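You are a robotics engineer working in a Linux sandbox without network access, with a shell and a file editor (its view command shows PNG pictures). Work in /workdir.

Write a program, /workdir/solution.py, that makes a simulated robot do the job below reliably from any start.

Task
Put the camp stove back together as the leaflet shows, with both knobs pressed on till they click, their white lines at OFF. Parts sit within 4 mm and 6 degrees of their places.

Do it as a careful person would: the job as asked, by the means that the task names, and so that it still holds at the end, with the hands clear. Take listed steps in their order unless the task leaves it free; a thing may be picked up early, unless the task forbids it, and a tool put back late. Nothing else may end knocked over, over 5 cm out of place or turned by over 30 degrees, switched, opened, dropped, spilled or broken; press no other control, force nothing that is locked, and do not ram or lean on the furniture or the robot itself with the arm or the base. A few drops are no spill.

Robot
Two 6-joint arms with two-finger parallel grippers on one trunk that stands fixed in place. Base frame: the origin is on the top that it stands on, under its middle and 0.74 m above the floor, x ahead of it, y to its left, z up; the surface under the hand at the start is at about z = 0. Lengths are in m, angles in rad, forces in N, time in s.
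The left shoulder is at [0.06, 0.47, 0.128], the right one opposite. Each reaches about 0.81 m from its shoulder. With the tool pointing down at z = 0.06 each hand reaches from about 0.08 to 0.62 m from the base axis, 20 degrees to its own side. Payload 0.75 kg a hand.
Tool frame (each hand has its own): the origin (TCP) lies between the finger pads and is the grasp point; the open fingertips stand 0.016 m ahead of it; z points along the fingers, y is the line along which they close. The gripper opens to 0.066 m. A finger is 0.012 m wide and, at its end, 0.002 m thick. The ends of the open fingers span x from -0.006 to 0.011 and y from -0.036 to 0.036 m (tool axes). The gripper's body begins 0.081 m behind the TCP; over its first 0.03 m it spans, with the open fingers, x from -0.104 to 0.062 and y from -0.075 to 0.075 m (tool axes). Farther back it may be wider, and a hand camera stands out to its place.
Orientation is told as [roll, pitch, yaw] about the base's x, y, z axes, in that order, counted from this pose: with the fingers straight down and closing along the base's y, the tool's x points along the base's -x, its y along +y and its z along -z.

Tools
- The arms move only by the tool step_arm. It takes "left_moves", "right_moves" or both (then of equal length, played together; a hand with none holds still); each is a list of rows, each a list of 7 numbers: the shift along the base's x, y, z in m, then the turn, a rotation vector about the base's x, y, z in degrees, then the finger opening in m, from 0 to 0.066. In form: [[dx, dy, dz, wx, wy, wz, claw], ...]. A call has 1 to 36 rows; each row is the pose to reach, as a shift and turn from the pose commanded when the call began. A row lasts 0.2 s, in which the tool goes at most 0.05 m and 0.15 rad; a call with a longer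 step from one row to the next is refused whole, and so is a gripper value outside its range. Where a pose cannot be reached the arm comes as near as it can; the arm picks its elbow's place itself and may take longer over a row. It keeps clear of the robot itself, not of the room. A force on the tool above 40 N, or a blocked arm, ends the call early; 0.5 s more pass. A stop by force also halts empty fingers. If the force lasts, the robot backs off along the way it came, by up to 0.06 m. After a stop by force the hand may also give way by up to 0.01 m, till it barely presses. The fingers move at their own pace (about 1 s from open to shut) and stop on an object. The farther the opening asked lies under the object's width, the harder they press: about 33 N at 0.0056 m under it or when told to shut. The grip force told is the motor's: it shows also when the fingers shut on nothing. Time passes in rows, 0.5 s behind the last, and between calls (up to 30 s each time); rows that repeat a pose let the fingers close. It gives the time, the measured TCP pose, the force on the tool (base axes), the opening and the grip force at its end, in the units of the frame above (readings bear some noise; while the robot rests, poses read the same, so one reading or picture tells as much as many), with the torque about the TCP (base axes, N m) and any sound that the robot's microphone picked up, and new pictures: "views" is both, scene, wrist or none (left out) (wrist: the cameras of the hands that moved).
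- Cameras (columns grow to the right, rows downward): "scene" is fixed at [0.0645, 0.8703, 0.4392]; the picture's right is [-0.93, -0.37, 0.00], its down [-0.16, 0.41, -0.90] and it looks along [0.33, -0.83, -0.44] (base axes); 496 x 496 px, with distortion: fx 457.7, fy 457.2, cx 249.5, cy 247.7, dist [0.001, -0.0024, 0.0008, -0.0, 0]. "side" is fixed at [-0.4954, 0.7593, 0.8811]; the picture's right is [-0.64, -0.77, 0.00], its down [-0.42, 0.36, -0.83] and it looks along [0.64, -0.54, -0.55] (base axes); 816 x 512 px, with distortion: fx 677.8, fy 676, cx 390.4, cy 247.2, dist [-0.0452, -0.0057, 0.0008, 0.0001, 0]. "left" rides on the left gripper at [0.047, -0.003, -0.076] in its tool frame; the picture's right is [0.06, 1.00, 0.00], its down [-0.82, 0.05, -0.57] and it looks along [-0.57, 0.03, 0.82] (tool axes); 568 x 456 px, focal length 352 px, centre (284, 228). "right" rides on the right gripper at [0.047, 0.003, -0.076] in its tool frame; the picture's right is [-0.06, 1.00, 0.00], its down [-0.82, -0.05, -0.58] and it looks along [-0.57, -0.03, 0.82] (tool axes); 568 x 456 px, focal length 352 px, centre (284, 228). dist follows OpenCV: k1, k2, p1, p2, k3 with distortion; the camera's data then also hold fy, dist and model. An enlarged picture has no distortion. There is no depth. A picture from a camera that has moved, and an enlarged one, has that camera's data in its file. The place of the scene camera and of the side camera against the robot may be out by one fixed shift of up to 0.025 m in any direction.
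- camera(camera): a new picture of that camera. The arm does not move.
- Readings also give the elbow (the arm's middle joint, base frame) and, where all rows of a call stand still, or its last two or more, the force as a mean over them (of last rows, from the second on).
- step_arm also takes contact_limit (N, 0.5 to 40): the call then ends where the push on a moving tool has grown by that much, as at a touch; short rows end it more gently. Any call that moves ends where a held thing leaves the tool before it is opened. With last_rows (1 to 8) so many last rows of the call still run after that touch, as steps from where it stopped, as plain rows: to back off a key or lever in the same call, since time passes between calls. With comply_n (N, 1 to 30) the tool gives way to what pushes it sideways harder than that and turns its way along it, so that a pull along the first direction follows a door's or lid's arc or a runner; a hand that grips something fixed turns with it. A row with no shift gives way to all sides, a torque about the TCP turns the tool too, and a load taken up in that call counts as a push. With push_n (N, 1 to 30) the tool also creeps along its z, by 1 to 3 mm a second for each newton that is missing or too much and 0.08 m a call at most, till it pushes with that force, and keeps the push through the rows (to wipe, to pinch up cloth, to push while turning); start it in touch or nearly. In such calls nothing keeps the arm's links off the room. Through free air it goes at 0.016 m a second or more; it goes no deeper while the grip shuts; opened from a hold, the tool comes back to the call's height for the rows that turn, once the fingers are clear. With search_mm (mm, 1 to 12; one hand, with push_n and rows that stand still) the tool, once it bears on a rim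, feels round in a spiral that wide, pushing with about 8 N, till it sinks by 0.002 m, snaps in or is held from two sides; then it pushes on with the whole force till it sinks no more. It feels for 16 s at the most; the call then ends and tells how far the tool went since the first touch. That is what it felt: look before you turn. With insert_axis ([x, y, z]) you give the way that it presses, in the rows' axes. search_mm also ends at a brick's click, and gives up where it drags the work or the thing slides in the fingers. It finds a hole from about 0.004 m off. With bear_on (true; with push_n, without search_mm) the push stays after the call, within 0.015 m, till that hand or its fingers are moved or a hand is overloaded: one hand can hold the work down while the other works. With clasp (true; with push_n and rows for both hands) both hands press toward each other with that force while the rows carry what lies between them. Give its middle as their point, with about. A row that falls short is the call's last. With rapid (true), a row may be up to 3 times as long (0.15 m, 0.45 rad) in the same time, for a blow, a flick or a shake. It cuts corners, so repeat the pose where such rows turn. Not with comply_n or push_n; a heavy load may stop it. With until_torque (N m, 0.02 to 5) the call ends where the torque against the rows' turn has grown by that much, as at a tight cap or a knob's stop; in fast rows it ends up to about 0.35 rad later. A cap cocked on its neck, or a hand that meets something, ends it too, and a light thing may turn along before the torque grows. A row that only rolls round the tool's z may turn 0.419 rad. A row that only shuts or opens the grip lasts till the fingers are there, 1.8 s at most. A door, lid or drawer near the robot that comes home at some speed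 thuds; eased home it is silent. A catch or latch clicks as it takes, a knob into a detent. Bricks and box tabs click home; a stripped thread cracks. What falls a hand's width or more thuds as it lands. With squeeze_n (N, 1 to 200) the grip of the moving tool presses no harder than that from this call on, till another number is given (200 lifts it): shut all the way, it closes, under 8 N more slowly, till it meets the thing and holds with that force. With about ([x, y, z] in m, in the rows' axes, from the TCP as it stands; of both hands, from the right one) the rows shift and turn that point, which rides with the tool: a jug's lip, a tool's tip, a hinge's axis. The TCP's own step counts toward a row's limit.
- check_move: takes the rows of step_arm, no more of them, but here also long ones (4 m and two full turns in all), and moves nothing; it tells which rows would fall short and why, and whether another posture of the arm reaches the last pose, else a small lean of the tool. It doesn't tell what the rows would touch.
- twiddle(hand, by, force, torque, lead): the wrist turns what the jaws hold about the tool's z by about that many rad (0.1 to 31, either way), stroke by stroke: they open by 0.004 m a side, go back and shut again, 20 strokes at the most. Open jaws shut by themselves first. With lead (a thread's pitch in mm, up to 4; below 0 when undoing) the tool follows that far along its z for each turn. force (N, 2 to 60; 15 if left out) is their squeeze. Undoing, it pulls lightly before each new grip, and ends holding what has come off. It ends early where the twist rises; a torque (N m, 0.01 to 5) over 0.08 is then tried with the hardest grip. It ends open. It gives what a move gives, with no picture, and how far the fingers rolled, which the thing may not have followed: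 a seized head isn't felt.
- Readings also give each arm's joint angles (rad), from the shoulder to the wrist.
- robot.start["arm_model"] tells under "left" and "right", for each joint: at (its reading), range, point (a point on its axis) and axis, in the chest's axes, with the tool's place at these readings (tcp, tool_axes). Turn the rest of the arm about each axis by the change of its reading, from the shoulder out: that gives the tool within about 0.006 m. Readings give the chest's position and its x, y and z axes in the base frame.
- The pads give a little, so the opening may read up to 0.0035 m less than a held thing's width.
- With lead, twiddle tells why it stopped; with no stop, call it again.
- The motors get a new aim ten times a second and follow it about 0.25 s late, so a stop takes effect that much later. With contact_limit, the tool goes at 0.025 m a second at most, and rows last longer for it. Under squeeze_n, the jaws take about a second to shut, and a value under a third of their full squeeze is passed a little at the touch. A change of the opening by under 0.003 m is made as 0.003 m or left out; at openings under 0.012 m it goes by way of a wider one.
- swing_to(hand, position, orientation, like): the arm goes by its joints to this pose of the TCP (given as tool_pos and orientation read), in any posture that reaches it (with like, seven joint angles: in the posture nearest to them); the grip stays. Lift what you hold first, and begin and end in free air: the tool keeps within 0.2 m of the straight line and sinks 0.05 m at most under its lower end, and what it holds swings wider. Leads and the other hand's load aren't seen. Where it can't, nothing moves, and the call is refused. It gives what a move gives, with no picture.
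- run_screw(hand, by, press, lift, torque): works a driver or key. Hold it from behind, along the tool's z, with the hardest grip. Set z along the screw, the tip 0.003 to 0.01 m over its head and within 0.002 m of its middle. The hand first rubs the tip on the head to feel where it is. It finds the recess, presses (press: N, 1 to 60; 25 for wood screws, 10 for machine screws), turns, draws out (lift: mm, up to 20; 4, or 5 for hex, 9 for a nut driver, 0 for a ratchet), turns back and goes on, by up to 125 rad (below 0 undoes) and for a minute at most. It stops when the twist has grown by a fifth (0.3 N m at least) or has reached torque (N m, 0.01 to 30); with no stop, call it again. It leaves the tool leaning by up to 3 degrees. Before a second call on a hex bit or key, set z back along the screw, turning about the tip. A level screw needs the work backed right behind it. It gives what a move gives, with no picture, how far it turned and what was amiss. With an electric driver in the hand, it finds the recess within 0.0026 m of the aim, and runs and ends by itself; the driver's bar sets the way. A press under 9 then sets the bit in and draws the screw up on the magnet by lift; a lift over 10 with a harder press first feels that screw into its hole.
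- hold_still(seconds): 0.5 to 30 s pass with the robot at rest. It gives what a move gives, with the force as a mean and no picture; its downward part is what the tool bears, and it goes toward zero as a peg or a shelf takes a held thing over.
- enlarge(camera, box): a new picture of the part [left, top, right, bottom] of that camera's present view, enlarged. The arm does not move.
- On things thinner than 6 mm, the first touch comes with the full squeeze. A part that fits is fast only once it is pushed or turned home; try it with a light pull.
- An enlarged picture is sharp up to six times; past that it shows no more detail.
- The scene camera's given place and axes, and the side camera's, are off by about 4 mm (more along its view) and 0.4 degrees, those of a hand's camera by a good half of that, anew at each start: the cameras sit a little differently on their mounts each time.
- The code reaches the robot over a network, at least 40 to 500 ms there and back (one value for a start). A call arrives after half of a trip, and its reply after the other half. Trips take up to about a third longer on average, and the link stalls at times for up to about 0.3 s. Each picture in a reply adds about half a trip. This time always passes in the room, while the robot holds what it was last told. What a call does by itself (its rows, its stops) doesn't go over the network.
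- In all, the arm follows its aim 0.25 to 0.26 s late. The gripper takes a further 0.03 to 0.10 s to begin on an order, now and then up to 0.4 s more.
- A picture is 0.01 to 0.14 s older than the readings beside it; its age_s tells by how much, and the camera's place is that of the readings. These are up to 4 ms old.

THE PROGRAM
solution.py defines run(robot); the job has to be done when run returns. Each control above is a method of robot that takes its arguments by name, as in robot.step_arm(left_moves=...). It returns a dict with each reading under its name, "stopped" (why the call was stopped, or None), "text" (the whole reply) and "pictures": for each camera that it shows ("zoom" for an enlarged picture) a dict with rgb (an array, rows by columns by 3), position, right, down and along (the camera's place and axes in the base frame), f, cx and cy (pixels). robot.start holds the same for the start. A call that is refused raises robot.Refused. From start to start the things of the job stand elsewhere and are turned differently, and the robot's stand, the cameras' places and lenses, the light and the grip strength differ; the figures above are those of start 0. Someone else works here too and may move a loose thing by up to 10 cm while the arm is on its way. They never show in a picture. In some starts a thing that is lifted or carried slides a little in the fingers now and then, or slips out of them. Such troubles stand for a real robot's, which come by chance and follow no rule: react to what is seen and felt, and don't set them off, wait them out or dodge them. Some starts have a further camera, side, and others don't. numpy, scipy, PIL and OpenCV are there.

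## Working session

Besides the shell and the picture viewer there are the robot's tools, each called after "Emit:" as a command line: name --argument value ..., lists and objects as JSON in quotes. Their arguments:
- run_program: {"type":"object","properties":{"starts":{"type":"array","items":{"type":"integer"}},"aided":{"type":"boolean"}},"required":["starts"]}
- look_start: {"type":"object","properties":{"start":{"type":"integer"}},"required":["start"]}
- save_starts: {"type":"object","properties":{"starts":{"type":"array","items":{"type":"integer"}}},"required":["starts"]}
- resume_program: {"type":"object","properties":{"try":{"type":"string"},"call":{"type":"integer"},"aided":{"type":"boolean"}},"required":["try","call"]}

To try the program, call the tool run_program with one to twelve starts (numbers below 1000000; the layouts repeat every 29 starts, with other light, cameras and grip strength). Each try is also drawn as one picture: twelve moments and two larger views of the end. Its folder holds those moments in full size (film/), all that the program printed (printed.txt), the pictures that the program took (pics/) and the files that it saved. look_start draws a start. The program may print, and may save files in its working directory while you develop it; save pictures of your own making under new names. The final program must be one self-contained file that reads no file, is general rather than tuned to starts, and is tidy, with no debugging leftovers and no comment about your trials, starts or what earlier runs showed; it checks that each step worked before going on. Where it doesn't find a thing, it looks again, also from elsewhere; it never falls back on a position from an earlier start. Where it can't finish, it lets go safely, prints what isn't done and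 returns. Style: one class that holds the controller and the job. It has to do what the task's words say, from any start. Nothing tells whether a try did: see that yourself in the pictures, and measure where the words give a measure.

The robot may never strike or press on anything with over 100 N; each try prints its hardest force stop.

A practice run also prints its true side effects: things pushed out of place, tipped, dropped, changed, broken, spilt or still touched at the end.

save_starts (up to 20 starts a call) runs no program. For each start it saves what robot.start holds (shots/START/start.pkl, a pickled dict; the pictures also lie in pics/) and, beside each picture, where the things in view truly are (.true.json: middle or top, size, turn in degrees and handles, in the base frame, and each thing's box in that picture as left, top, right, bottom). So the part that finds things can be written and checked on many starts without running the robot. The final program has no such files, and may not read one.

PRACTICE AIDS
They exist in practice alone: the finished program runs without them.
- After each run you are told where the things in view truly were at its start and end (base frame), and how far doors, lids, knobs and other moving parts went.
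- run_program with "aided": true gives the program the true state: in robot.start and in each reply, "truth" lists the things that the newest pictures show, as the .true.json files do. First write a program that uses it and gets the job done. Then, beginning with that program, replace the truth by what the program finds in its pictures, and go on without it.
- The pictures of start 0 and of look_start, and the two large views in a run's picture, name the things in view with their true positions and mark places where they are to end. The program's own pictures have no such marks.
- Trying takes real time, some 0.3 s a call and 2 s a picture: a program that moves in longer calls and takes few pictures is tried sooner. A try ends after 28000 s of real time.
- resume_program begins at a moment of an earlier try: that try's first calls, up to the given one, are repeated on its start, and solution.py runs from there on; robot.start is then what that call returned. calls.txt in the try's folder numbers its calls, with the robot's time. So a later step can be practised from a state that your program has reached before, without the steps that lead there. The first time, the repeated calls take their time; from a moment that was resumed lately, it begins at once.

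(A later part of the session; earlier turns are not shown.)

View /tmp/a.png

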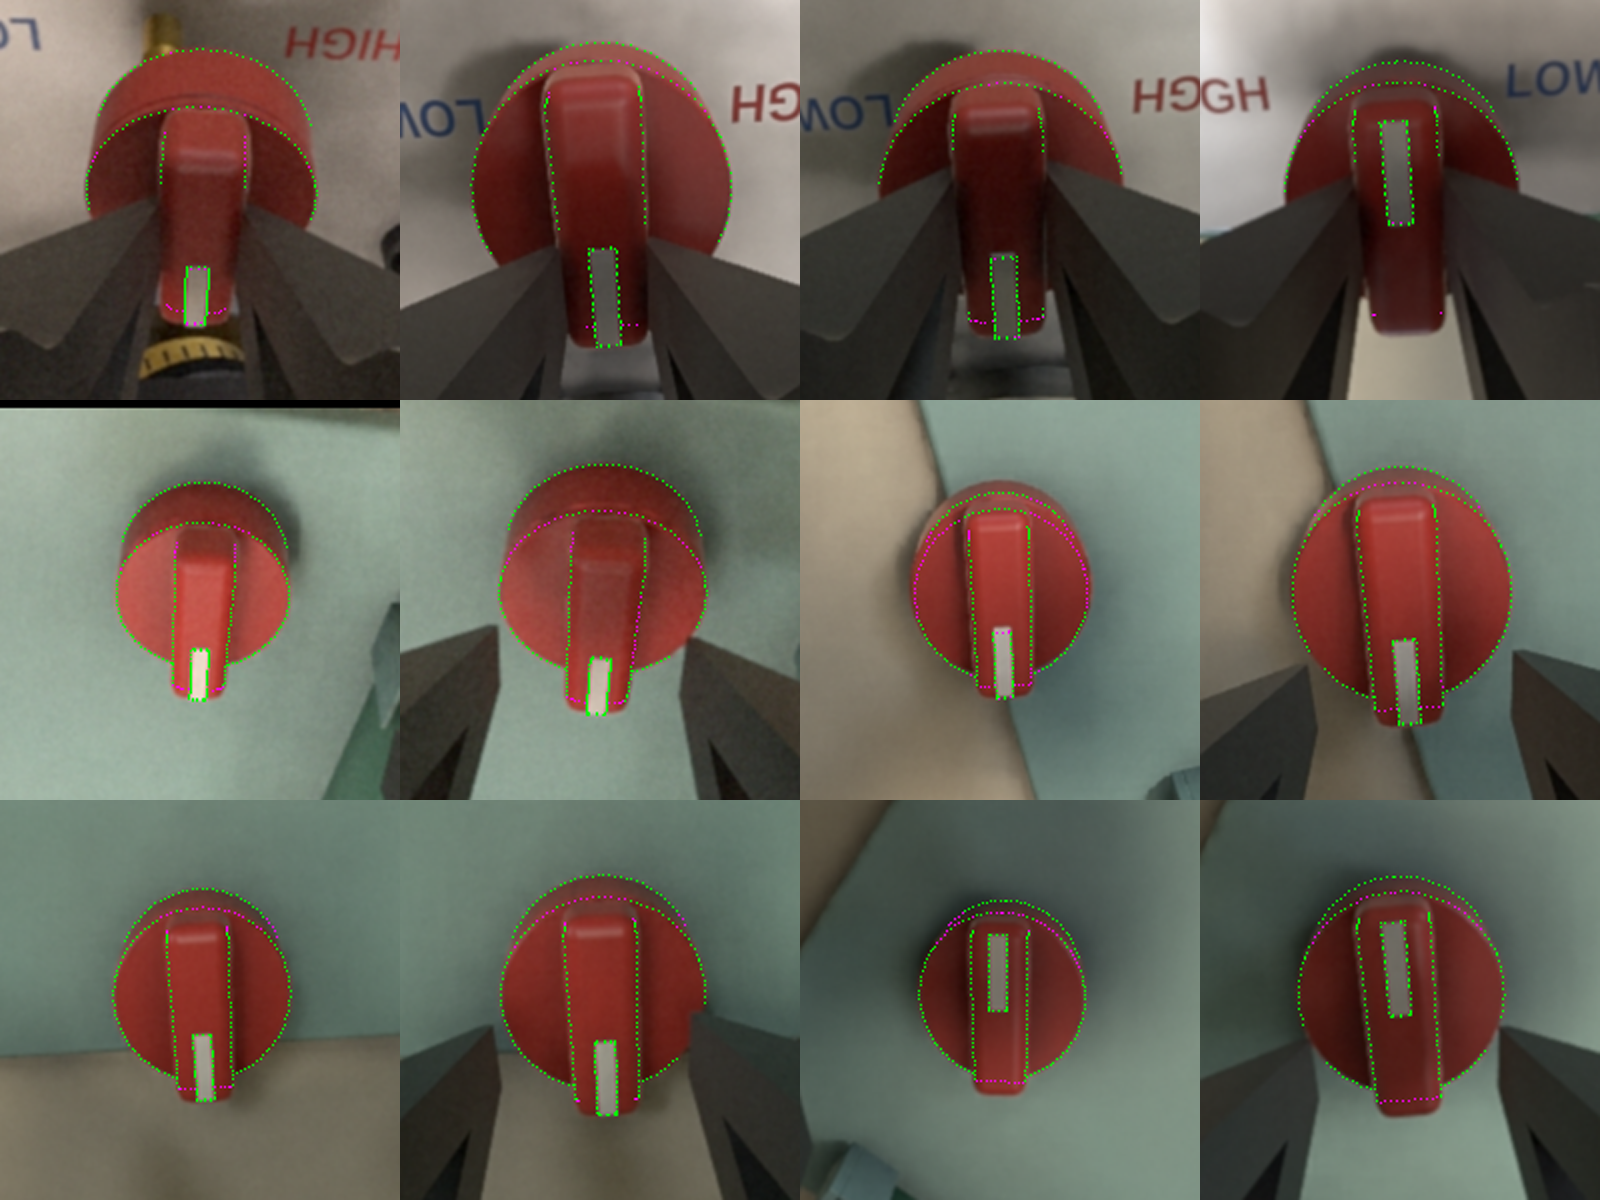

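```bash
cd /workdir && cat src/p1.py
```

```text
"""Puts a two-burner camp stove back together, step by step as its leaflet shows.

Each arm serves the burner on its own side. Things are located by fitting their edges in the hand
cameras' pictures, and the same pictures of the stove calibrate each arm's joints as the job goes on.
"""
from types import SimpleNamespace as Rec

import cv2
import numpy as np
from numpy.linalg import inv, norm
from scipy.optimize import least_squares
from scipy.spatial import ConvexHull
from scipy.spatial.transform import Rotation

MM, DEG = 0.001, np.pi / 180


# ---------------------------------------------------------------- poses

def pose(rot=None, pos=(0, 0, 0)):
    T = np.eye(4)
    if rot is not None:
        T[:3, :3] = rot
    T[:3, 3] = pos
    return T


def turn(vector):
    return cv2.Rodrigues(np.asarray(vector, float))[0]


def turn_vector(rot):
    return Rotation.from_matrix(rot).as_rotvec()


def shift(x=0.0, y=0.0, z=0.0):
    return pose(None, (x, y, z))


def spin(x=0.0, y=0.0, z=0.0):
    return pose(turn((x, y, z)))


def apply(T, points):
    return np.asarray(points) @ T[:3, :3].T + T[:3, 3]


def unit(v):
    return v / np.maximum(norm(v, axis=-1, keepdims=True), 1e-12)


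def nudge(T, x):
    """T moved by x: a turn about its own origin and a shift, both in its own axes."""
    return T @ pose(turn(x[:3]), x[3:])


def gap(A, B):
    """The x for which nudge(A, x) is B."""
    D = inv(A) @ B
    return np.r_[turn_vector(D[:3, :3]), D[:3, 3]]


def tilt(T):
    return np.arccos(np.clip(T[2, 2], -1, 1))


def heading(T):
    return np.arctan2(T[1, 0] - T[0, 1], T[0, 0] + T[1, 1])


DOWN = spin(y=np.pi)


# ---------------------------------------------------------------- solids

def lathe(profile, at=(0, 0), cue=None, inner=True):
    """A solid of revolution about z from its (radius, height) outline in mm.

    cue tells what sets its outline off from the background; with inner, its other edges show as well."""
    profile, at = np.array(profile, float) * MM, np.array([*at, 0.0]) * MM
    around = np.linspace(0, 2 * np.pi, 20, endpoint=False)
    corners = np.array([(r * np.cos(a), r * np.sin(a), z) for r, z in profile for a in around]) + at
    return Rec(profile=profile, at=at, corners=corners, cue=cue, inner=inner)


def hull(corners, cue=None, inner=True):
    """A convex solid from its corners in mm."""
    h = ConvexHull(np.array(corners, float) * MM)
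    creases = [np.intersect1d(h.simplices[i], h.simplices[j]) for i, row in enumerate(h.neighbors) for j in row
               if i < j and h.equations[i, :3] @ h.equations[j, :3] < 0.99]
    return Rec(profile=None, corners=h.points, planes=np.unique(h.equations.round(9), axis=0),
               creases=h.points[np.array(creases)], cue=cue, inner=inner)


def block(xs, ys, zs, cue=None, inner=True):
    return hull([(x, y, z) for x in xs for y in ys for z in zs], cue, inner)


def first_hit(shape, eye, rays):
    """How far along each unit ray from eye a list of solids begins (inf where it is missed)."""
    near = np.full(len(rays), np.inf)
    rays = np.where(abs(rays) < 1e-9, 1e-9, rays)
    for s in shape:
        if s.profile is None:
            rate = s.planes[:, :3] @ rays.T + 1e-12
            t = -(s.planes[:, :3] @ eye + s.planes[:, 3])[:, None] / rate
            enter, leave = np.where(rate < 0, t, -np.inf).max(0), np.where(rate > 0, t, np.inf).min(0)
            near = np.where((enter < leave) & (enter > 0), np.minimum(near, enter), near)
            continue
        o = eye - s.at
        r, z = s.profile.T[..., None]
        mid = np.array([0, 0, (z.min() + z.max()) / 2]) - o
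        k = np.flatnonzero(mid @ mid - (rays @ mid) ** 2 < r.max() ** 2 + np.ptp(z) ** 2 / 4)
        d, dr = rays[k], r[1:] - r[:-1]
        t0, t1 = (z[:-1] - o[2]) / d[:, 2], (z[1:] - z[:-1]) / d[:, 2]
        dd, od = (d[:, :2] ** 2).sum(1), d[:, :2] @ o[:2]
        qa = dd * t1 ** 2 - dr ** 2
        qb = t1 * (od + t0 * dd) - r[:-1] * dr
        qc = o[:2] @ o[:2] + 2 * t0 * od + t0 ** 2 * dd - r[:-1] ** 2
        with np.errstate(invalid='ignore', divide='ignore'):
            root = np.sqrt(qb ** 2 - qa * qc)
            for u in ((-qb - root) / qa, (-qb + root) / qa):
                t = t0 + u * t1
                near[k] = np.minimum(near[k], np.where((u >= 0) & (u <= 1) & (t > 0), t, np.inf).min(0))
    return near


def segment(a, b, step):
    """Points and tangents along a straight edge."""
    n = max(1, int(norm(b - a) / step))
    return np.c_[a + (np.arange(n)[:, None] + 0.5) / n * (b - a), np.tile(unit(b - a), (n, 1))]


def sharp_edges(s, step):
    """Points and tangents along the sharp edges of a solid."""
    known = vars(s).setdefault('edges', {})
    if step not in known:
        if s.profile is None:
            known[step] = np.vstack([segment(a, b, step) for a, b in s.creases])
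        else:
            known[step] = np.array([(*(s.at + (r * np.cos(a), r * np.sin(a), z)), -np.sin(a), np.cos(a), 0)
                                    for r, z in np.unique(s.profile[s.profile[:, 0] > 0], axis=0)
                                    for a in np.arange(0, 2 * np.pi, min(step / r, 0.4))])
    return known[step]


def flanks(s, eye, step):
    """Points and tangents along the lines where a round solid curves out of sight from eye."""
    lines = []
    if s.profile is not None:
        o = eye - s.at
        for (r0, z0), (r1, z1) in zip(s.profile[:-1], s.profile[1:]):
            if abs(z1 - z0) < 2 * MM:
                continue
            c = (r0 + (r1 - r0) * (o[2] - z0) / (z1 - z0)) / max(norm(o[:2]), 1e-9)
            for a in np.arctan2(o[1], o[0]) + np.arccos(c) * np.array([-1, 1]) if abs(c) < 1 else ():
                way = np.array([np.cos(a), np.sin(a), 0])
                lines.append(segment(s.at + r0 * way + (0, 0, z0), s.at + r1 * way + (0, 0, z1), step))
    return lines


def visible_edges(pic, shape, T, step):
    """The edge points that show in a picture of a shape whose pose in the camera's frame is T."""
    eye = inv(T)[:3, 3]
    lines = [(i, line) for i, s in enumerate(shape) if s.cue for line in [sharp_edges(s, step), *flanks(s, eye, step)]]
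    edges = np.vstack([line for _, line in lines])
    owner = np.concatenate([np.full(len(line), i) for i, line in lines])
    free = unhidden(pic, apply(T, edges[:, :3]))
    P, tangent, owner = edges[free, :3], edges[free, 3:], owner[free]
    across = unit(np.cross(P - eye, tangent))
    beside = np.vstack([P + 0.05 * MM * across, P - 0.05 * MM * across]) - eye
    a, b = first_hit(shape, eye, unit(beside)).reshape(2, -1) - norm(P - eye, axis=1)
    outline = np.maximum(a, b) > 1.5 * MM
    k = (abs(np.minimum(a, b)) < 1.2 * MM) & (outline | np.array([s.inner for s in shape])[owner])
    across *= np.where(a > b, 1, -1)[:, None]
    return Rec(P=P[k], tangent=tangent[k], across=across[k], outline=outline[k], owner=owner[k])


# ---------------------------------------------------------------- fitting shapes to pictures

def project(pic, points):
    """Pixels of points given in the camera's frame."""
    return points[..., :2] / np.maximum(points[..., 2:], 1e-3) * pic.f + pic.centre


def on_level(pic, cam, pixels, height):
    """Where the lines of sight through pixels meet a level plane."""
    rays = np.c_[(pixels - pic.centre) / pic.f, np.ones(len(pixels))] @ cam[:3, :3].T
    return cam[:3, 3] + rays * (height - cam[2, 3]) / np.minimum(rays[:, 2:], -0.05)


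def unhidden(pic, points):
    """Which of the points, given in the camera's frame, fall on a usable part of the picture."""
    u, v = np.clip(project(pic, points), 0, np.array(pic.hidden.shape[::-1]) - 1).round().astype(int).T
    return (pic.hidden[v, u] == 0) & (points[:, 2] > 0.02)


def covered(pic, things, margin=3):
    """The picture with the outlines of things, each a shape and its camera-frame pose, marked as hidden."""
    mask = np.zeros_like(pic.hidden)
    for shape, T in things:
        for s in shape:
            points = apply(T, s.corners)
            points = points[points[:, 2] > 5 * MM]
            if len(points) > 2:
                cv2.fillConvexPoly(mask, cv2.convexHull(project(pic, points).round().astype(np.int32)), 1)
    return Rec(**{**vars(pic), 'hidden': pic.hidden | cv2.dilate(mask, np.ones((2 * margin + 1,) * 2))})


CUES = {'dark': (-1 / 3, -1 / 3, -1 / 3), 'brass': (0.6, 0.6, -1.2), 'red': (1, -0.5, -0.5),
        'green': (-1.4, 0.6, 0), 'white': (0, 0.5, 0.5)}


def match_edges(pic, shape, T, reach, step):
    """For each visible edge point of a shape, the best edge in the picture within reach pixels, with a weight."""
    e = visible_edges(pic, shape, T, step)
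    if not len(e.P):
        return None
    uv = project(pic, apply(T, e.P))
    along = unit(project(pic, apply(T, e.P + 1e-4 * e.tangent)) - uv)
    e.normal = np.c_[along[:, 1], -along[:, 0]]
    e.normal *= np.sign(((project(pic, apply(T, e.P + 1e-4 * e.across)) - uv) * e.normal).sum(1))[:, None]
    s = np.arange(-reach - 1.5, reach + 1.6, 0.5)
    grid = uv[:, None] + s[:, None] * e.normal[:, None]
    strip = sum(cv2.remap(pic.smooth, (grid + k * along[:, None]).astype(np.float32), None, cv2.INTER_LINEAR,
                          borderMode=cv2.BORDER_REPLICATE) for k in (-1, 0, 1)) / 3
    fall = strip[:, :-4] - strip[:, 4:]
    strength = np.sqrt(np.einsum('ijk,ijk->ij', fall, fall) / 3)
    cues = np.array([solid.cue or '' for solid in shape])[e.owner]
    for cue in CUES.keys() & set(cues):
        k = e.outline & (cues == cue)
        strength[k] = fall[k] @ np.array(CUES[cue], np.float32)
    strength /= strip.mean((1, 2))[:, None] + 15
    a, b, c, s = strength[:, :-2], strength[:, 1:-1], strength[:, 2:], s[3:-3]
    merit = np.where((b >= a) & (b > c) & (b > 0), np.sqrt(abs(b)) * np.exp(-0.5 * (s / reach) ** 2), 0)
    best = np.arange(len(b)), merit.argmax(1)
    a, b, c, found = a[best], b[best], c[best], merit[best] > 0
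    e.weight = np.clip((b - 0.02) / 0.12, 0, 1) * found
    e.target = uv + (found * (s[best[1]] + 0.25 * (a - c) / np.minimum(a - 2 * b + c, -1e-6)))[:, None] * e.normal
    return e


def fit_shape(views, shape, T, doubt, reaches=(10, 6, 3, 2), expected=None, step=1.5 * MM):
    """Refines the pose T of a shape on the edges in views, a list of (picture, camera pose).

    doubt is the covariance of the expected pose (T, if none is given), in the terms of nudge. The result tells
    which share of the shape's outline (support) and how many edge points in all (count) were found again."""
    expected, trust = T if expected is None else expected, inv(doubt)
    fit = Rec(T=T, doubt=doubt, support=0.0, count=0.0, total=0, edges=[])
    for reach in reaches:
        found = [(pic, inv(cam), match_edges(pic, shape, inv(cam) @ fit.T, reach, step)) for pic, cam in views]
        fit.edges = [entry for entry in found if entry[2]]
        if not fit.edges:
            return fit
        for scale in (reach / 2, reach / 3, max(reach / 5, 0.5)):
            H, g = trust, -trust @ gap(expected, fit.T)
            for pic, world, e in fit.edges:
                C = world @ fit.T
                Q = apply(C, e.P)
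                e.error = ((e.target - project(pic, Q)) * e.normal).sum(1)
                pull = np.c_[e.normal, -(e.normal * Q[:, :2]).sum(1) / Q[:, 2]] * (pic.f / Q[:, 2:]) @ C[:3, :3]
                J = np.c_[np.cross(e.P, pull), pull]
                w = e.weight / (1 + (e.error / scale) ** 2) ** 2
                H, g = H + J.T @ (J * w[:, None]), g + J.T @ (w * e.error)
            fit.T = nudge(fit.T, np.linalg.solve(H, g))
    good = np.concatenate([e.weight * (abs(e.error) < 1.0) for _, _, e in fit.edges])
    outline = np.concatenate([e.outline for _, _, e in fit.edges])
    fit.doubt, fit.count, fit.total = inv(H), good.sum(), len(good)
    fit.support = good[outline].sum() / max(outline.sum(), 1)
    return fit


def spread(turns, shifts):
    """A covariance for nudge from standard deviations in degrees and mm."""
    return np.diag(np.r_[np.ones(3) * turns * DEG, np.ones(3) * shifts * MM] ** 2)
```

```bash
cd /workdir && cat src/p2.py
```

```text
# ---------------------------------------------------------------- the stove, its parts and the hand (sizes in mm)

PLATE_HEIGHT, BOARD_HEIGHT = 60 * MM, 8 * MM
BURNER, SPINDLE, SLOT, LEG = (25, 98), (-98, 98), (16.7, 193.7), 66
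SIDES = (1, -1)
CORNERS = [(i, j) for i in SIDES for j in SIDES]

SOCKETS = [lathe([(5.2, 0), (5.2, 4), (6.8, 5.7), (8.4, 5.7), (8.4, 0)],
                 (BURNER[0] + i * LEG, s * BURNER[1] + j * LEG), 'dark', False) for s in SIDES for i, j in CORNERS]
JETS = [lathe([(0, 22), (4.8, 22), (6, 19), (6, 10)], (BURNER[0], s * BURNER[1]), 'brass', False) for s in SIDES]
SPINDLES = [lathe([(0, 12), (3.2, 12), (4, 10.5), (4, 0)], (SPINDLE[0], s * SPINDLE[1]), 'brass', False) for s in SIDES]
BOSSES = [lathe([(6, 10), (14.5, 10), (16, 6), (16, 0)], (BURNER[0], s * BURNER[1]), 'any', False) for s in SIDES]
STOVE = SOCKETS + JETS + SPINDLES + BOSSES

DRIP_RING = [lathe([(17, 0), (17, 1.9), (55.4, 4.6), (58.3, 18), (60, 18), (56.6, 3), (17, 0)], cue='any')]
BASE = [lathe([(6.7, 0), (6.7, 10.7), (8, 13.2), (18.7, 13.2), (18.7, 18), (19.7, 19), (24, 19), (24, 0), (6.7, 0)],
              cue='any')]
FLAME_RING = [lathe([(13.7, 0), (13.7, 16), (14.7, 17), (26.4, 17), (27, 16.2), (27, 6.2), (17, 6), (17, 0), (13.7, 0)],
                    cue='brass')]
DISC = [lathe([(0, 15), (26.5, 15), (28.5, 12.9), (28.5, 6.4), (12, 6), (12, 0), (0, 0)], cue='dark')]
SUPPORT = ([lathe([(0, 58), (3.75, 58), (3.75, 3), (2, 0), (0, 0)], (i * LEG, j * LEG), 'dark', False) for i, j in CORNERS]
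           + [block((-LEG, LEG), (y - 2.9, y + 2.9), z, 'dark', False)
              for y, z in ((-LEG, (45.5, 58)), (LEG, (45.5, 58)), (0, (55.4, 68)))]
           + [block((x - 2.9, x + 2.9), (-LEG, LEG), z, 'dark', False)
              for x, z in ((-LEG, (45.5, 58)), (LEG, (45.5, 58)), (0, (55.4, 68)))])
KNOB = [lathe([(0, 12.7), (17.8, 12.7), (17.8, 0), (0, 0)], cue='red'),
        hull([(i * x, j * y, z) for i, j in CORNERS for x, y, z in ((17.4, 5.3, 12), (17.4, 5.3, 22.5), (15.5, 3.5, 25))], 'red'),
        block((2, 16), (-1.5, 1.5), (24.8, 25.2), 'any')]
SHIELD = [hull([(i * (73 + 12 * np.cos(a)), j * 1.5, 47.5 + k * (35.5 + 12 * np.sin(a)))
                for i, j in CORNERS for k in SIDES for a in np.linspace(0, np.pi / 2, 5)], 'green', False)]

BLADE = [(8, 0, 16), (-1.7, 0, 16), (8, 2.5, 16), (-1.7, 2.5, 16),
         (21.6, 6.7, -50), (-25.7, 6.7, -50), (24.6, 20.7, -50), (-25.7, 20.7, -50)]


def fingers(opening):
    """The two blades and their two roots in the tool's frame."""
    half = opening / MM / 2
    return ([hull([(x, s * (half + y), z) for x, y, z in BLADE], 'dark', False) for s in SIDES]
            + [block((-25.7, 26), (s * (half + 4.5), s * (half + 60)), (-68, -45)) for s in SIDES])


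def hand(opening):
    """The fingers, the gripper's body and its camera."""
    return fingers(opening) + [block((-104, 62), (-75, 75), (-150, -81)), block((35, 62), (-22, 22), (-90, -66))]


# What stands round the work, in the stove's frame: its body, its posts, the leaflet and the table's bounds.
FIXTURES = [block((-130, 130), (-210, 210), (-60, 0)), block((160, 290), (-215, 215), (-60, 210)),
            block((380, 900), (-900, 900), (-100, 600))]
FIXTURES += [block((-900, 900), (s * 610, s * 900), (-100, 600)) for s in SIDES]
POSTS = [block((SLOT[0] + i * 74, SLOT[0] + i * 88.4), (j * SLOT[1] - 5.4, j * SLOT[1] + 5.4), (0, 35)) for i, j in CORNERS]


def cloud(shape):
    return np.vstack([np.vstack([s.corners, sharp_edges(s, 8 * MM)[:, :3]]) if s.profile is None else s.corners for s in shape])


def distance(shape, points):
    """About how far the nearest of the points lies outside a shape of convex solids (below 0: inside)."""
    return min((s.planes[:, :3] @ points.T + s.planes[:, 3:]).max(0).min() for s in shape) if len(points) else np.inf


# ---------------------------------------------------------------- kinematics

JOINTS = [0, 1, 3, 4, 5, 6]


def chain(arm, q):
    """The tool's pose at the joint angles q, with each joint's axis and a point on it."""
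    rot, pos, axes, points = np.eye(3), np.zeros(3), [], []
    for axis, point, angle in zip(arm.axes, arm.points, q - arm.zero):
        axes.append(rot @ axis)
        points.append(rot @ point + pos)
        rot = rot @ turn(axis * angle)
        pos = points[-1] - rot @ point
    return pose(rot, pos) @ arm.home, np.array(axes), np.array(points)


def joints_for(arm, T, q):
    """The joint angles next to q at which the tool reads as T; None if there are none."""
    for _ in range(30):
        now, axes, points = chain(arm, q)
        error = np.r_[T[:3, 3] - now[:3, 3], cv2.Rodrigues(T[:3, :3] @ now[:3, :3].T)[0].ravel()]
        if abs(error).max() < 2e-5:
            return q
        J = np.c_[np.cross(axes, now[:3, 3] - points), axes].T
        move = np.linalg.solve(J.T @ J + 1e-5 * np.eye(6), J.T @ error)
        q = q + move * min(1, 0.6 / abs(move).max())
    return None


# What is estimated for each arm: 6 joint offsets, sag of shoulder and elbow, tilt and height of the stand,
# turn and shift of the hand, and the stove's x, y and heading.
STATE_DOUBT = np.r_[np.array([1.2, 1.2, 1.2, 3, 3, 3]) * DEG, 0.02, 0.02, 0.1 * DEG, 0.1 * DEG, 4 * MM,
                    [0.3 * DEG] * 3, [0.7 * MM] * 3, 0.1, 0.1, 5 * DEG]
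STATE_DRIFT = np.r_[[0.01 * DEG] * 6, [0] * 5, [0.02 * DEG] * 3, [0.05 * MM] * 3, 0.05 * MM, 0.05 * MM, 0.01 * DEG]
HAND, PLACE = slice(11, 17), slice(17, 20)


def joint_errors(arm, q, x):
    T, _, points = chain(arm, q)
    return x[:6] + np.r_[0, x[6:8] * (norm(T[:2, 3] - points[1:3, :2], axis=1) - 0.35), 0, 0, 0]


def stand(x):
    return pose(turn((x[8], x[9], 0)), (0, 0, x[10]))


def true_tool(arm, q, state=None):
    """Where the tool really is when the joints read q."""
    x = arm.state if state is None else state
    return nudge(stand(x) @ chain(arm, q + joint_errors(arm, q, x))[0], x[HAND])


def stretch(arm, T):
    """How far the wrist is from the shoulder with the tool at T."""
    return norm(T[:3, 3] - arm.hand_length * T[:3, 2] - arm.points[1])


def aim(arm, T, q=None):
    """The joint readings that really put the tool at T, elbow up; None if the arm can't get there."""
    if stretch(arm, T) > arm.length - 2 * MM:
        return None
    if q is None:
        wrist = T[:2, 3] - arm.hand_length * T[:2, 2] - arm.points[0, :2]
        swing = np.angle((wrist @ (1, 1j)) / ((arm.points[4, :2] - arm.points[0, :2]) @ (1, 1j)))
        q = np.array([arm.zero[0] + swing * arm.axes[0, 2], 0, 1.4, 0, 1.6, 0])
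        q[5] = heading(inv(chain(arm, q)[0]) @ T) * np.sign(arm.axes[5] @ arm.home[:3, 2])
    q = joints_for(arm, inv(stand(arm.state)) @ T @ inv(nudge(np.eye(4), arm.state[HAND])), q)
    if q is None:
        return None
    q = q - joint_errors(arm, q, arm.state)
    return q if ((q > arm.limits[0] + 0.06) & (q < arm.limits[1] - 0.06)).all() else None


def stove_pose(state):
    x, y, angle = state[PLACE]
    return shift(x, y, PLATE_HEIGHT) @ spin(z=angle)


def dark_spots(pic):
    """Pixels of the small dark things in a picture."""
    grey = pic.smooth.max(2)
    around = cv2.morphologyEx(grey, cv2.MORPH_CLOSE, np.ones((35, 35)))
    _, _, boxes, _ = cv2.connectedComponentsWithStats(((grey < 0.6 * around) & (pic.hidden == 0)).astype(np.uint8))
    return np.array([(x + w / 2, y + h / 2) for x, y, w, h, area in boxes[1:]
                     if 40 < area < 2000 and 0.5 < w / h < 2 and area > 0.35 * w * h]).reshape(-1, 2)


def stove_guesses(pic, cam):
    """Camera-frame poses of the stove at which its sockets fall on dark spots of the picture, the best first."""
    pixels = dark_spots(pic)
    sockets = np.array([s.at + (0, 0, 4 * MM) for s in SOCKETS])
    spots, marks = on_level(pic, cam, pixels, PLATE_HEIGHT)[:, :2] @ (1, 1j), sockets[:, :2] @ (1, 1j)
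    matches = {}
    for a, b in zip(*np.triu_indices(len(spots), 1)):
        for i, j in zip(*np.nonzero(1 - np.eye(len(marks)))):
            scale = (spots[b] - spots[a]) / (marks[j] - marks[i])
            if abs(scale - 1) < 0.25:
                miss = abs((spots[a] + scale * (marks - marks[i]))[:, None] - spots)
                pairs = tuple((k, miss[k].argmin()) for k in np.flatnonzero(miss.min(1) < 12 * MM))
                if len(pairs) > 2:
                    origin = spots[a] - scale * marks[i]
                    matches[pairs] = shift(origin.real, origin.imag, PLATE_HEIGHT) @ spin(z=np.angle(scale))
    guesses = []
    for pairs in sorted(matches, key=len, reverse=True)[:8]:
        k, m = np.array(pairs).T
        start = inv(cam) @ matches[pairs]
        errors = lambda x: np.r_[(project(pic, apply(nudge(start, x), sockets[k])) - pixels[m]).ravel(),
                                 x[:3] / (4 * DEG), x[3:] / (20 * MM)]
        guesses.append(nudge(start, least_squares(errors, np.zeros(6), loss='soft_l1', x_scale=0.01).x))
    return guesses
```

```bash
cd /workdir && cat src/p3.py
```

```text
# ---------------------------------------------------------------- searching pictures for the parts

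GRID, CELLS, RIM = 2 * MM, 340, 56


def circle(radius, height, weight, count=24):
    """Probes (x, y, z, weight) round a circle; a weight of None asks for an edge that runs along it."""
    return [(radius * np.cos(a), radius * np.sin(a), height, (weight or np.exp(-2j * a)) / count)
            for a in np.linspace(0, 2 * np.pi, count, endpoint=False)]


def even(points, weight):
    return [(*p, weight / len(points)) for p in points]


def trait(name, rgb):
    """How much each pixel of a view from above has a colour; for 'edge', its edge as a vector of twice the angle."""
    r, g, b = np.moveaxis(rgb, 2, 0) + 8
    if name == 'edge':
        dx, dy = (cv2.Sobel(np.log(rgb + 8), cv2.CV_32F, *axis) / 8 for axis in ((1, 0), (0, 1)))
        dx, dy = (dx ** 2 - dy ** 2).mean(2), 2 * (dx * dy).mean(2)
        size = np.hypot(dx, dy) + 0.025 ** 2
        return cv2.GaussianBlur(dx / size, (0, 0), 0.6) + 1j * cv2.GaussianBlur(dy / size, (0, 0), 0.6)
    if name == 'dark':
        return np.clip(2.2 - 2.6 * g / cv2.morphologyEx(g, cv2.MORPH_CLOSE, np.ones((41, 41))), 0, 1)
    if name == 'red':
        return np.clip(r / np.maximum(g, b) - 1.7, 0, 1)
    if name == 'yellow':
        return np.clip(2 * (np.minimum(r, g) / b - 1.35), 0, 1)
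    return np.clip(2 * (g / r - 1.45), 0, 1)


def view_from_above(views, name, corner, height):
    """A trait of the pictures, laid out on a level grid; each place is taken from the nearest pictures of it."""
    size = CELLS + 2 * RIM
    cells = np.array([[GRID, 0, corner[0]], [0, GRID, corner[1]], [0, 0, height], [0, 0, 1]])
    v, u = np.mgrid[:size, :size].astype(np.float32)
    total, weights = 0, 1e-9
    for pic, cam in views:
        H = np.array([[pic.f, 0, pic.centre[0]], [0, pic.f, pic.centre[1]], [0, 0, 1]]) @ inv(cam)[:3] @ cells
        image, seen = (cv2.warpPerspective(source, H, (size, size), flags=cv2.WARP_INVERSE_MAP | cv2.INTER_LINEAR)
                       for source in (pic.smooth, 1 - pic.hidden))
        x, y, z = ((cam[:3, 3] - cells[:3, 2]) / GRID).astype(np.float32)
        weight = cv2.erode(seen, np.ones((3, 3))) * (H[2, 0] * u + H[2, 1] * v + H[2, 2] > 0.03)
        weight = weight * (z ** 2 / ((u - x) ** 2 + (v - y) ** 2 + z ** 2)) ** 6
        total, weights = total + weight * trait(name, image), weights + weight
    return total / weights


def part_guesses(views, part, middle, level, allowed):
    """Upright poses near middle at which a part on that level would look most like what the pictures show."""
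    corner = middle - (CELLS / 2 + RIM) * GRID
    places = corner + GRID * (np.mgrid[:CELLS, :CELLS][::-1].transpose(1, 2, 0) + RIM)
    guesses = []
    for name, probes in part.traits.items():
        layers = {z: view_from_above(views, name, corner, level + z * MM) for z in {probe[2] for probe in probes}}
        scores = np.zeros((len(part.headings), CELLS, CELLS), np.float32)
        for score, angle in zip(scores, part.headings):
            for x, y, z, weight in probes:
                at = (x + 1j * y) * np.exp(1j * angle) * MM / GRID
                u, v = round(at.real) + RIM, round(at.imag) + RIM
                score += (weight * layers[z][v:v + CELLS, u:u + CELLS]).real
        best = scores.max(0) * allowed(places)
        for _ in range(3):
            v, u = np.unravel_index(best.argmax(), best.shape)
            if best[v, u] > 0.15:
                guesses.append(shift(*places[v, u], level) @ spin(z=part.headings[scores[:, v, u].argmax()]))
            best[norm(places - places[v, u], axis=2) < 0.03] = 0
    return guesses


def colours(views, T, points):
    """The colours that the pictures show at points (mm) of a thing at T."""
    found = [np.zeros((0, 3))]
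    for pic, cam in views:
        Q = apply(inv(cam) @ T, np.array(points)[:, :3].real * MM)
        u, v = project(pic, Q[unhidden(pic, Q)]).round().astype(int).T
        found.append(pic.smooth[v, u] + 8)
    return np.vstack(found)


def white_line(views, T):
    """The angle about a knob's own axis at which its white line shows."""
    def whiteness(angle):
        r, g, b = colours(views, T @ spin(z=angle), [(x, 0, 25) for x in (5, 8, 11, 14)]).T
        return (np.minimum(g, b) * (r > 0.95 * g)).sum() / max(len(r), 3)
    return max(np.arange(0, 360, 6) * DEG, key=whiteness)


def grip(point, slant=0, about=0):
    """The tool's pose on a part that it holds from above at a point (mm), leaning by a given angle."""
    return lambda lean: (shift(*np.multiply(point, MM)) @ spin(z=about * DEG) @ spin(x=slant * DEG) @ DOWN
                         @ spin(y=lean) @ shift(-3 * MM, 0, -13 * MM + 4 * MM * np.sin(-abs(lean))))


def kind(name, shape, place, seat, entry, width, opening, grips, turns, traits, headings=(0,), leans=False):
    """A kind of part.

    place is where it belongs on the left half of the stove, seat how high, and entry how far above that it first
    meets something (mm). width is what the fingers close on, opening what they come with, and turns the number of
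    headings at which it looks the same. traits tells how it is recognised; with leans it may lie tilted."""
    points = cloud(shape)
    return Rec(name=name, shape=shape, place=place, seat=seat * MM, entry=entry * MM, width=width * MM,
               opening=opening * MM, grips=grips, turns=np.arange(turns) * 2 * np.pi / turns, traits=traits,
               headings=np.array(headings) * DEG, leans=leans, points=points, height=points[:, 2].max(),
               bulk=[block(*np.c_[points.min(0), points.max(0)] / MM)])


LENGTHS = (-60, -45, -30, -15, 15, 30, 45, 60)
PARTS = [
    kind('drip ring', DRIP_RING, BURNER, seat=0, entry=10, width=1.7, opening=20, turns=24,
         grips=[grip((0, 57.6, 11), -12.5), grip((0, -57.6, 11), 12.5)],
         traits={'edge': circle(59.5, 18, None, 48) + circle(17, 2, None)}),
    kind('burner base', BASE, BURNER, seat=10, entry=12, width=48, opening=66, turns=24, leans=True,
         grips=[grip((0, 0, 11))],
         traits={'edge': circle(23.6, 19, None) + circle(18.5, 19, None) + circle(7, 13, None, 12)}),
    kind('flame ring', FLAME_RING, BURNER, seat=23, entry=6, width=54, opening=66, turns=24, leans=True,
         grips=[grip((0, 0, 11))],
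         traits={'yellow': circle(20, 17, 1) + circle(36, 17, -1), 'edge': circle(26.6, 17, None) + circle(14, 17, None)}),
    kind('burner disc', DISC, BURNER, seat=34, entry=6, width=57, opening=66, turns=24, leans=True,
         grips=[grip((0, 0, 10))],
         traits={'dark': circle(22, 13, 0.6) + circle(8, 13, 0.4, 8) + circle(36, 13, -1)}),
    kind('pan support', SUPPORT, BURNER, seat=0, entry=6, width=5.8, opening=28, turns=4, headings=range(-45, 45, 5),
         grips=[grip((14, 0, 60))],
         traits={'dark': even([p for a in LENGTHS for b, z in ((-LEG, 54), (0, 63), (LEG, 54)) for p in ((a, b, z), (b, a, z))], 1)
                 + even([p for a in (-33, 33) for b in (-80, -52, -14, 14, 52, 80) for p in ((a, b, 54), (b, a, 54))], -1)}),
    kind('knob', KNOB, SPINDLE, seat=0, entry=12, width=10.6, opening=28, turns=1, leans=True,
         grips=[grip((0, 0, 17)), grip((0, 0, 17), about=180)],
         traits={'red': circle(13, 13, 0.7, 12) + circle(5, 13, 0.3, 6) + circle(30, 13, -1)}),
    kind('wind shield', SHIELD, SLOT, seat=0, entry=35, width=3, opening=28, turns=2, headings=range(0, 180, 6),
         grips=[grip((0, 0, 77))],
         traits={'green': even([(x, 0, z) for x in (-76, -50, -25, 0, 25, 50, 76) for z in (40, 84)], 1)
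                 + even([(x, 0, 106) for x in (-70, -35, 0, 35, 70)] + [(x, 0, z) for x in (-95, 95) for z in (40, 84)], -1)}),
]


def merit(fit):
    """From 0 to 1, how well a fitted shape explains the pictures."""
    return min(fit.count / (fit.total + 25), fit.support + 0.1)


def fit_part(views, part, T):
    """Fits a part that stands at about T, upright or leaning on something."""
    doubt = spread(10, 6) if part.leans else spread((1.5, 1.5, 4), 6)
    starts = [T]
    if part.leans:
        top = T @ shift(z=part.height)
        level = shift(*top[:3, 3]) @ spin(z=heading(T))
        starts += [level @ spin(*angle * np.array([np.cos(a), np.sin(a)])) @ shift(z=-part.height)
                   for angle, a in [(0, 0)] + [(20 * DEG, k * np.pi / 3) for k in range(6)]]
    if part.shape is KNOB:
        starts = [T @ spin(z=white_line(views, T)) for T in starts]
    fits = [fit_shape(views, part.shape, T, doubt, (9, 5, 3), step=2.5 * MM) for T in starts]
    best = max(fits, key=lambda fit: merit(fit) - 0.1 * tilt(fit.T) * part.leans)
    return fit_shape(views, part.shape, best.T, doubt, (3, 2))
```

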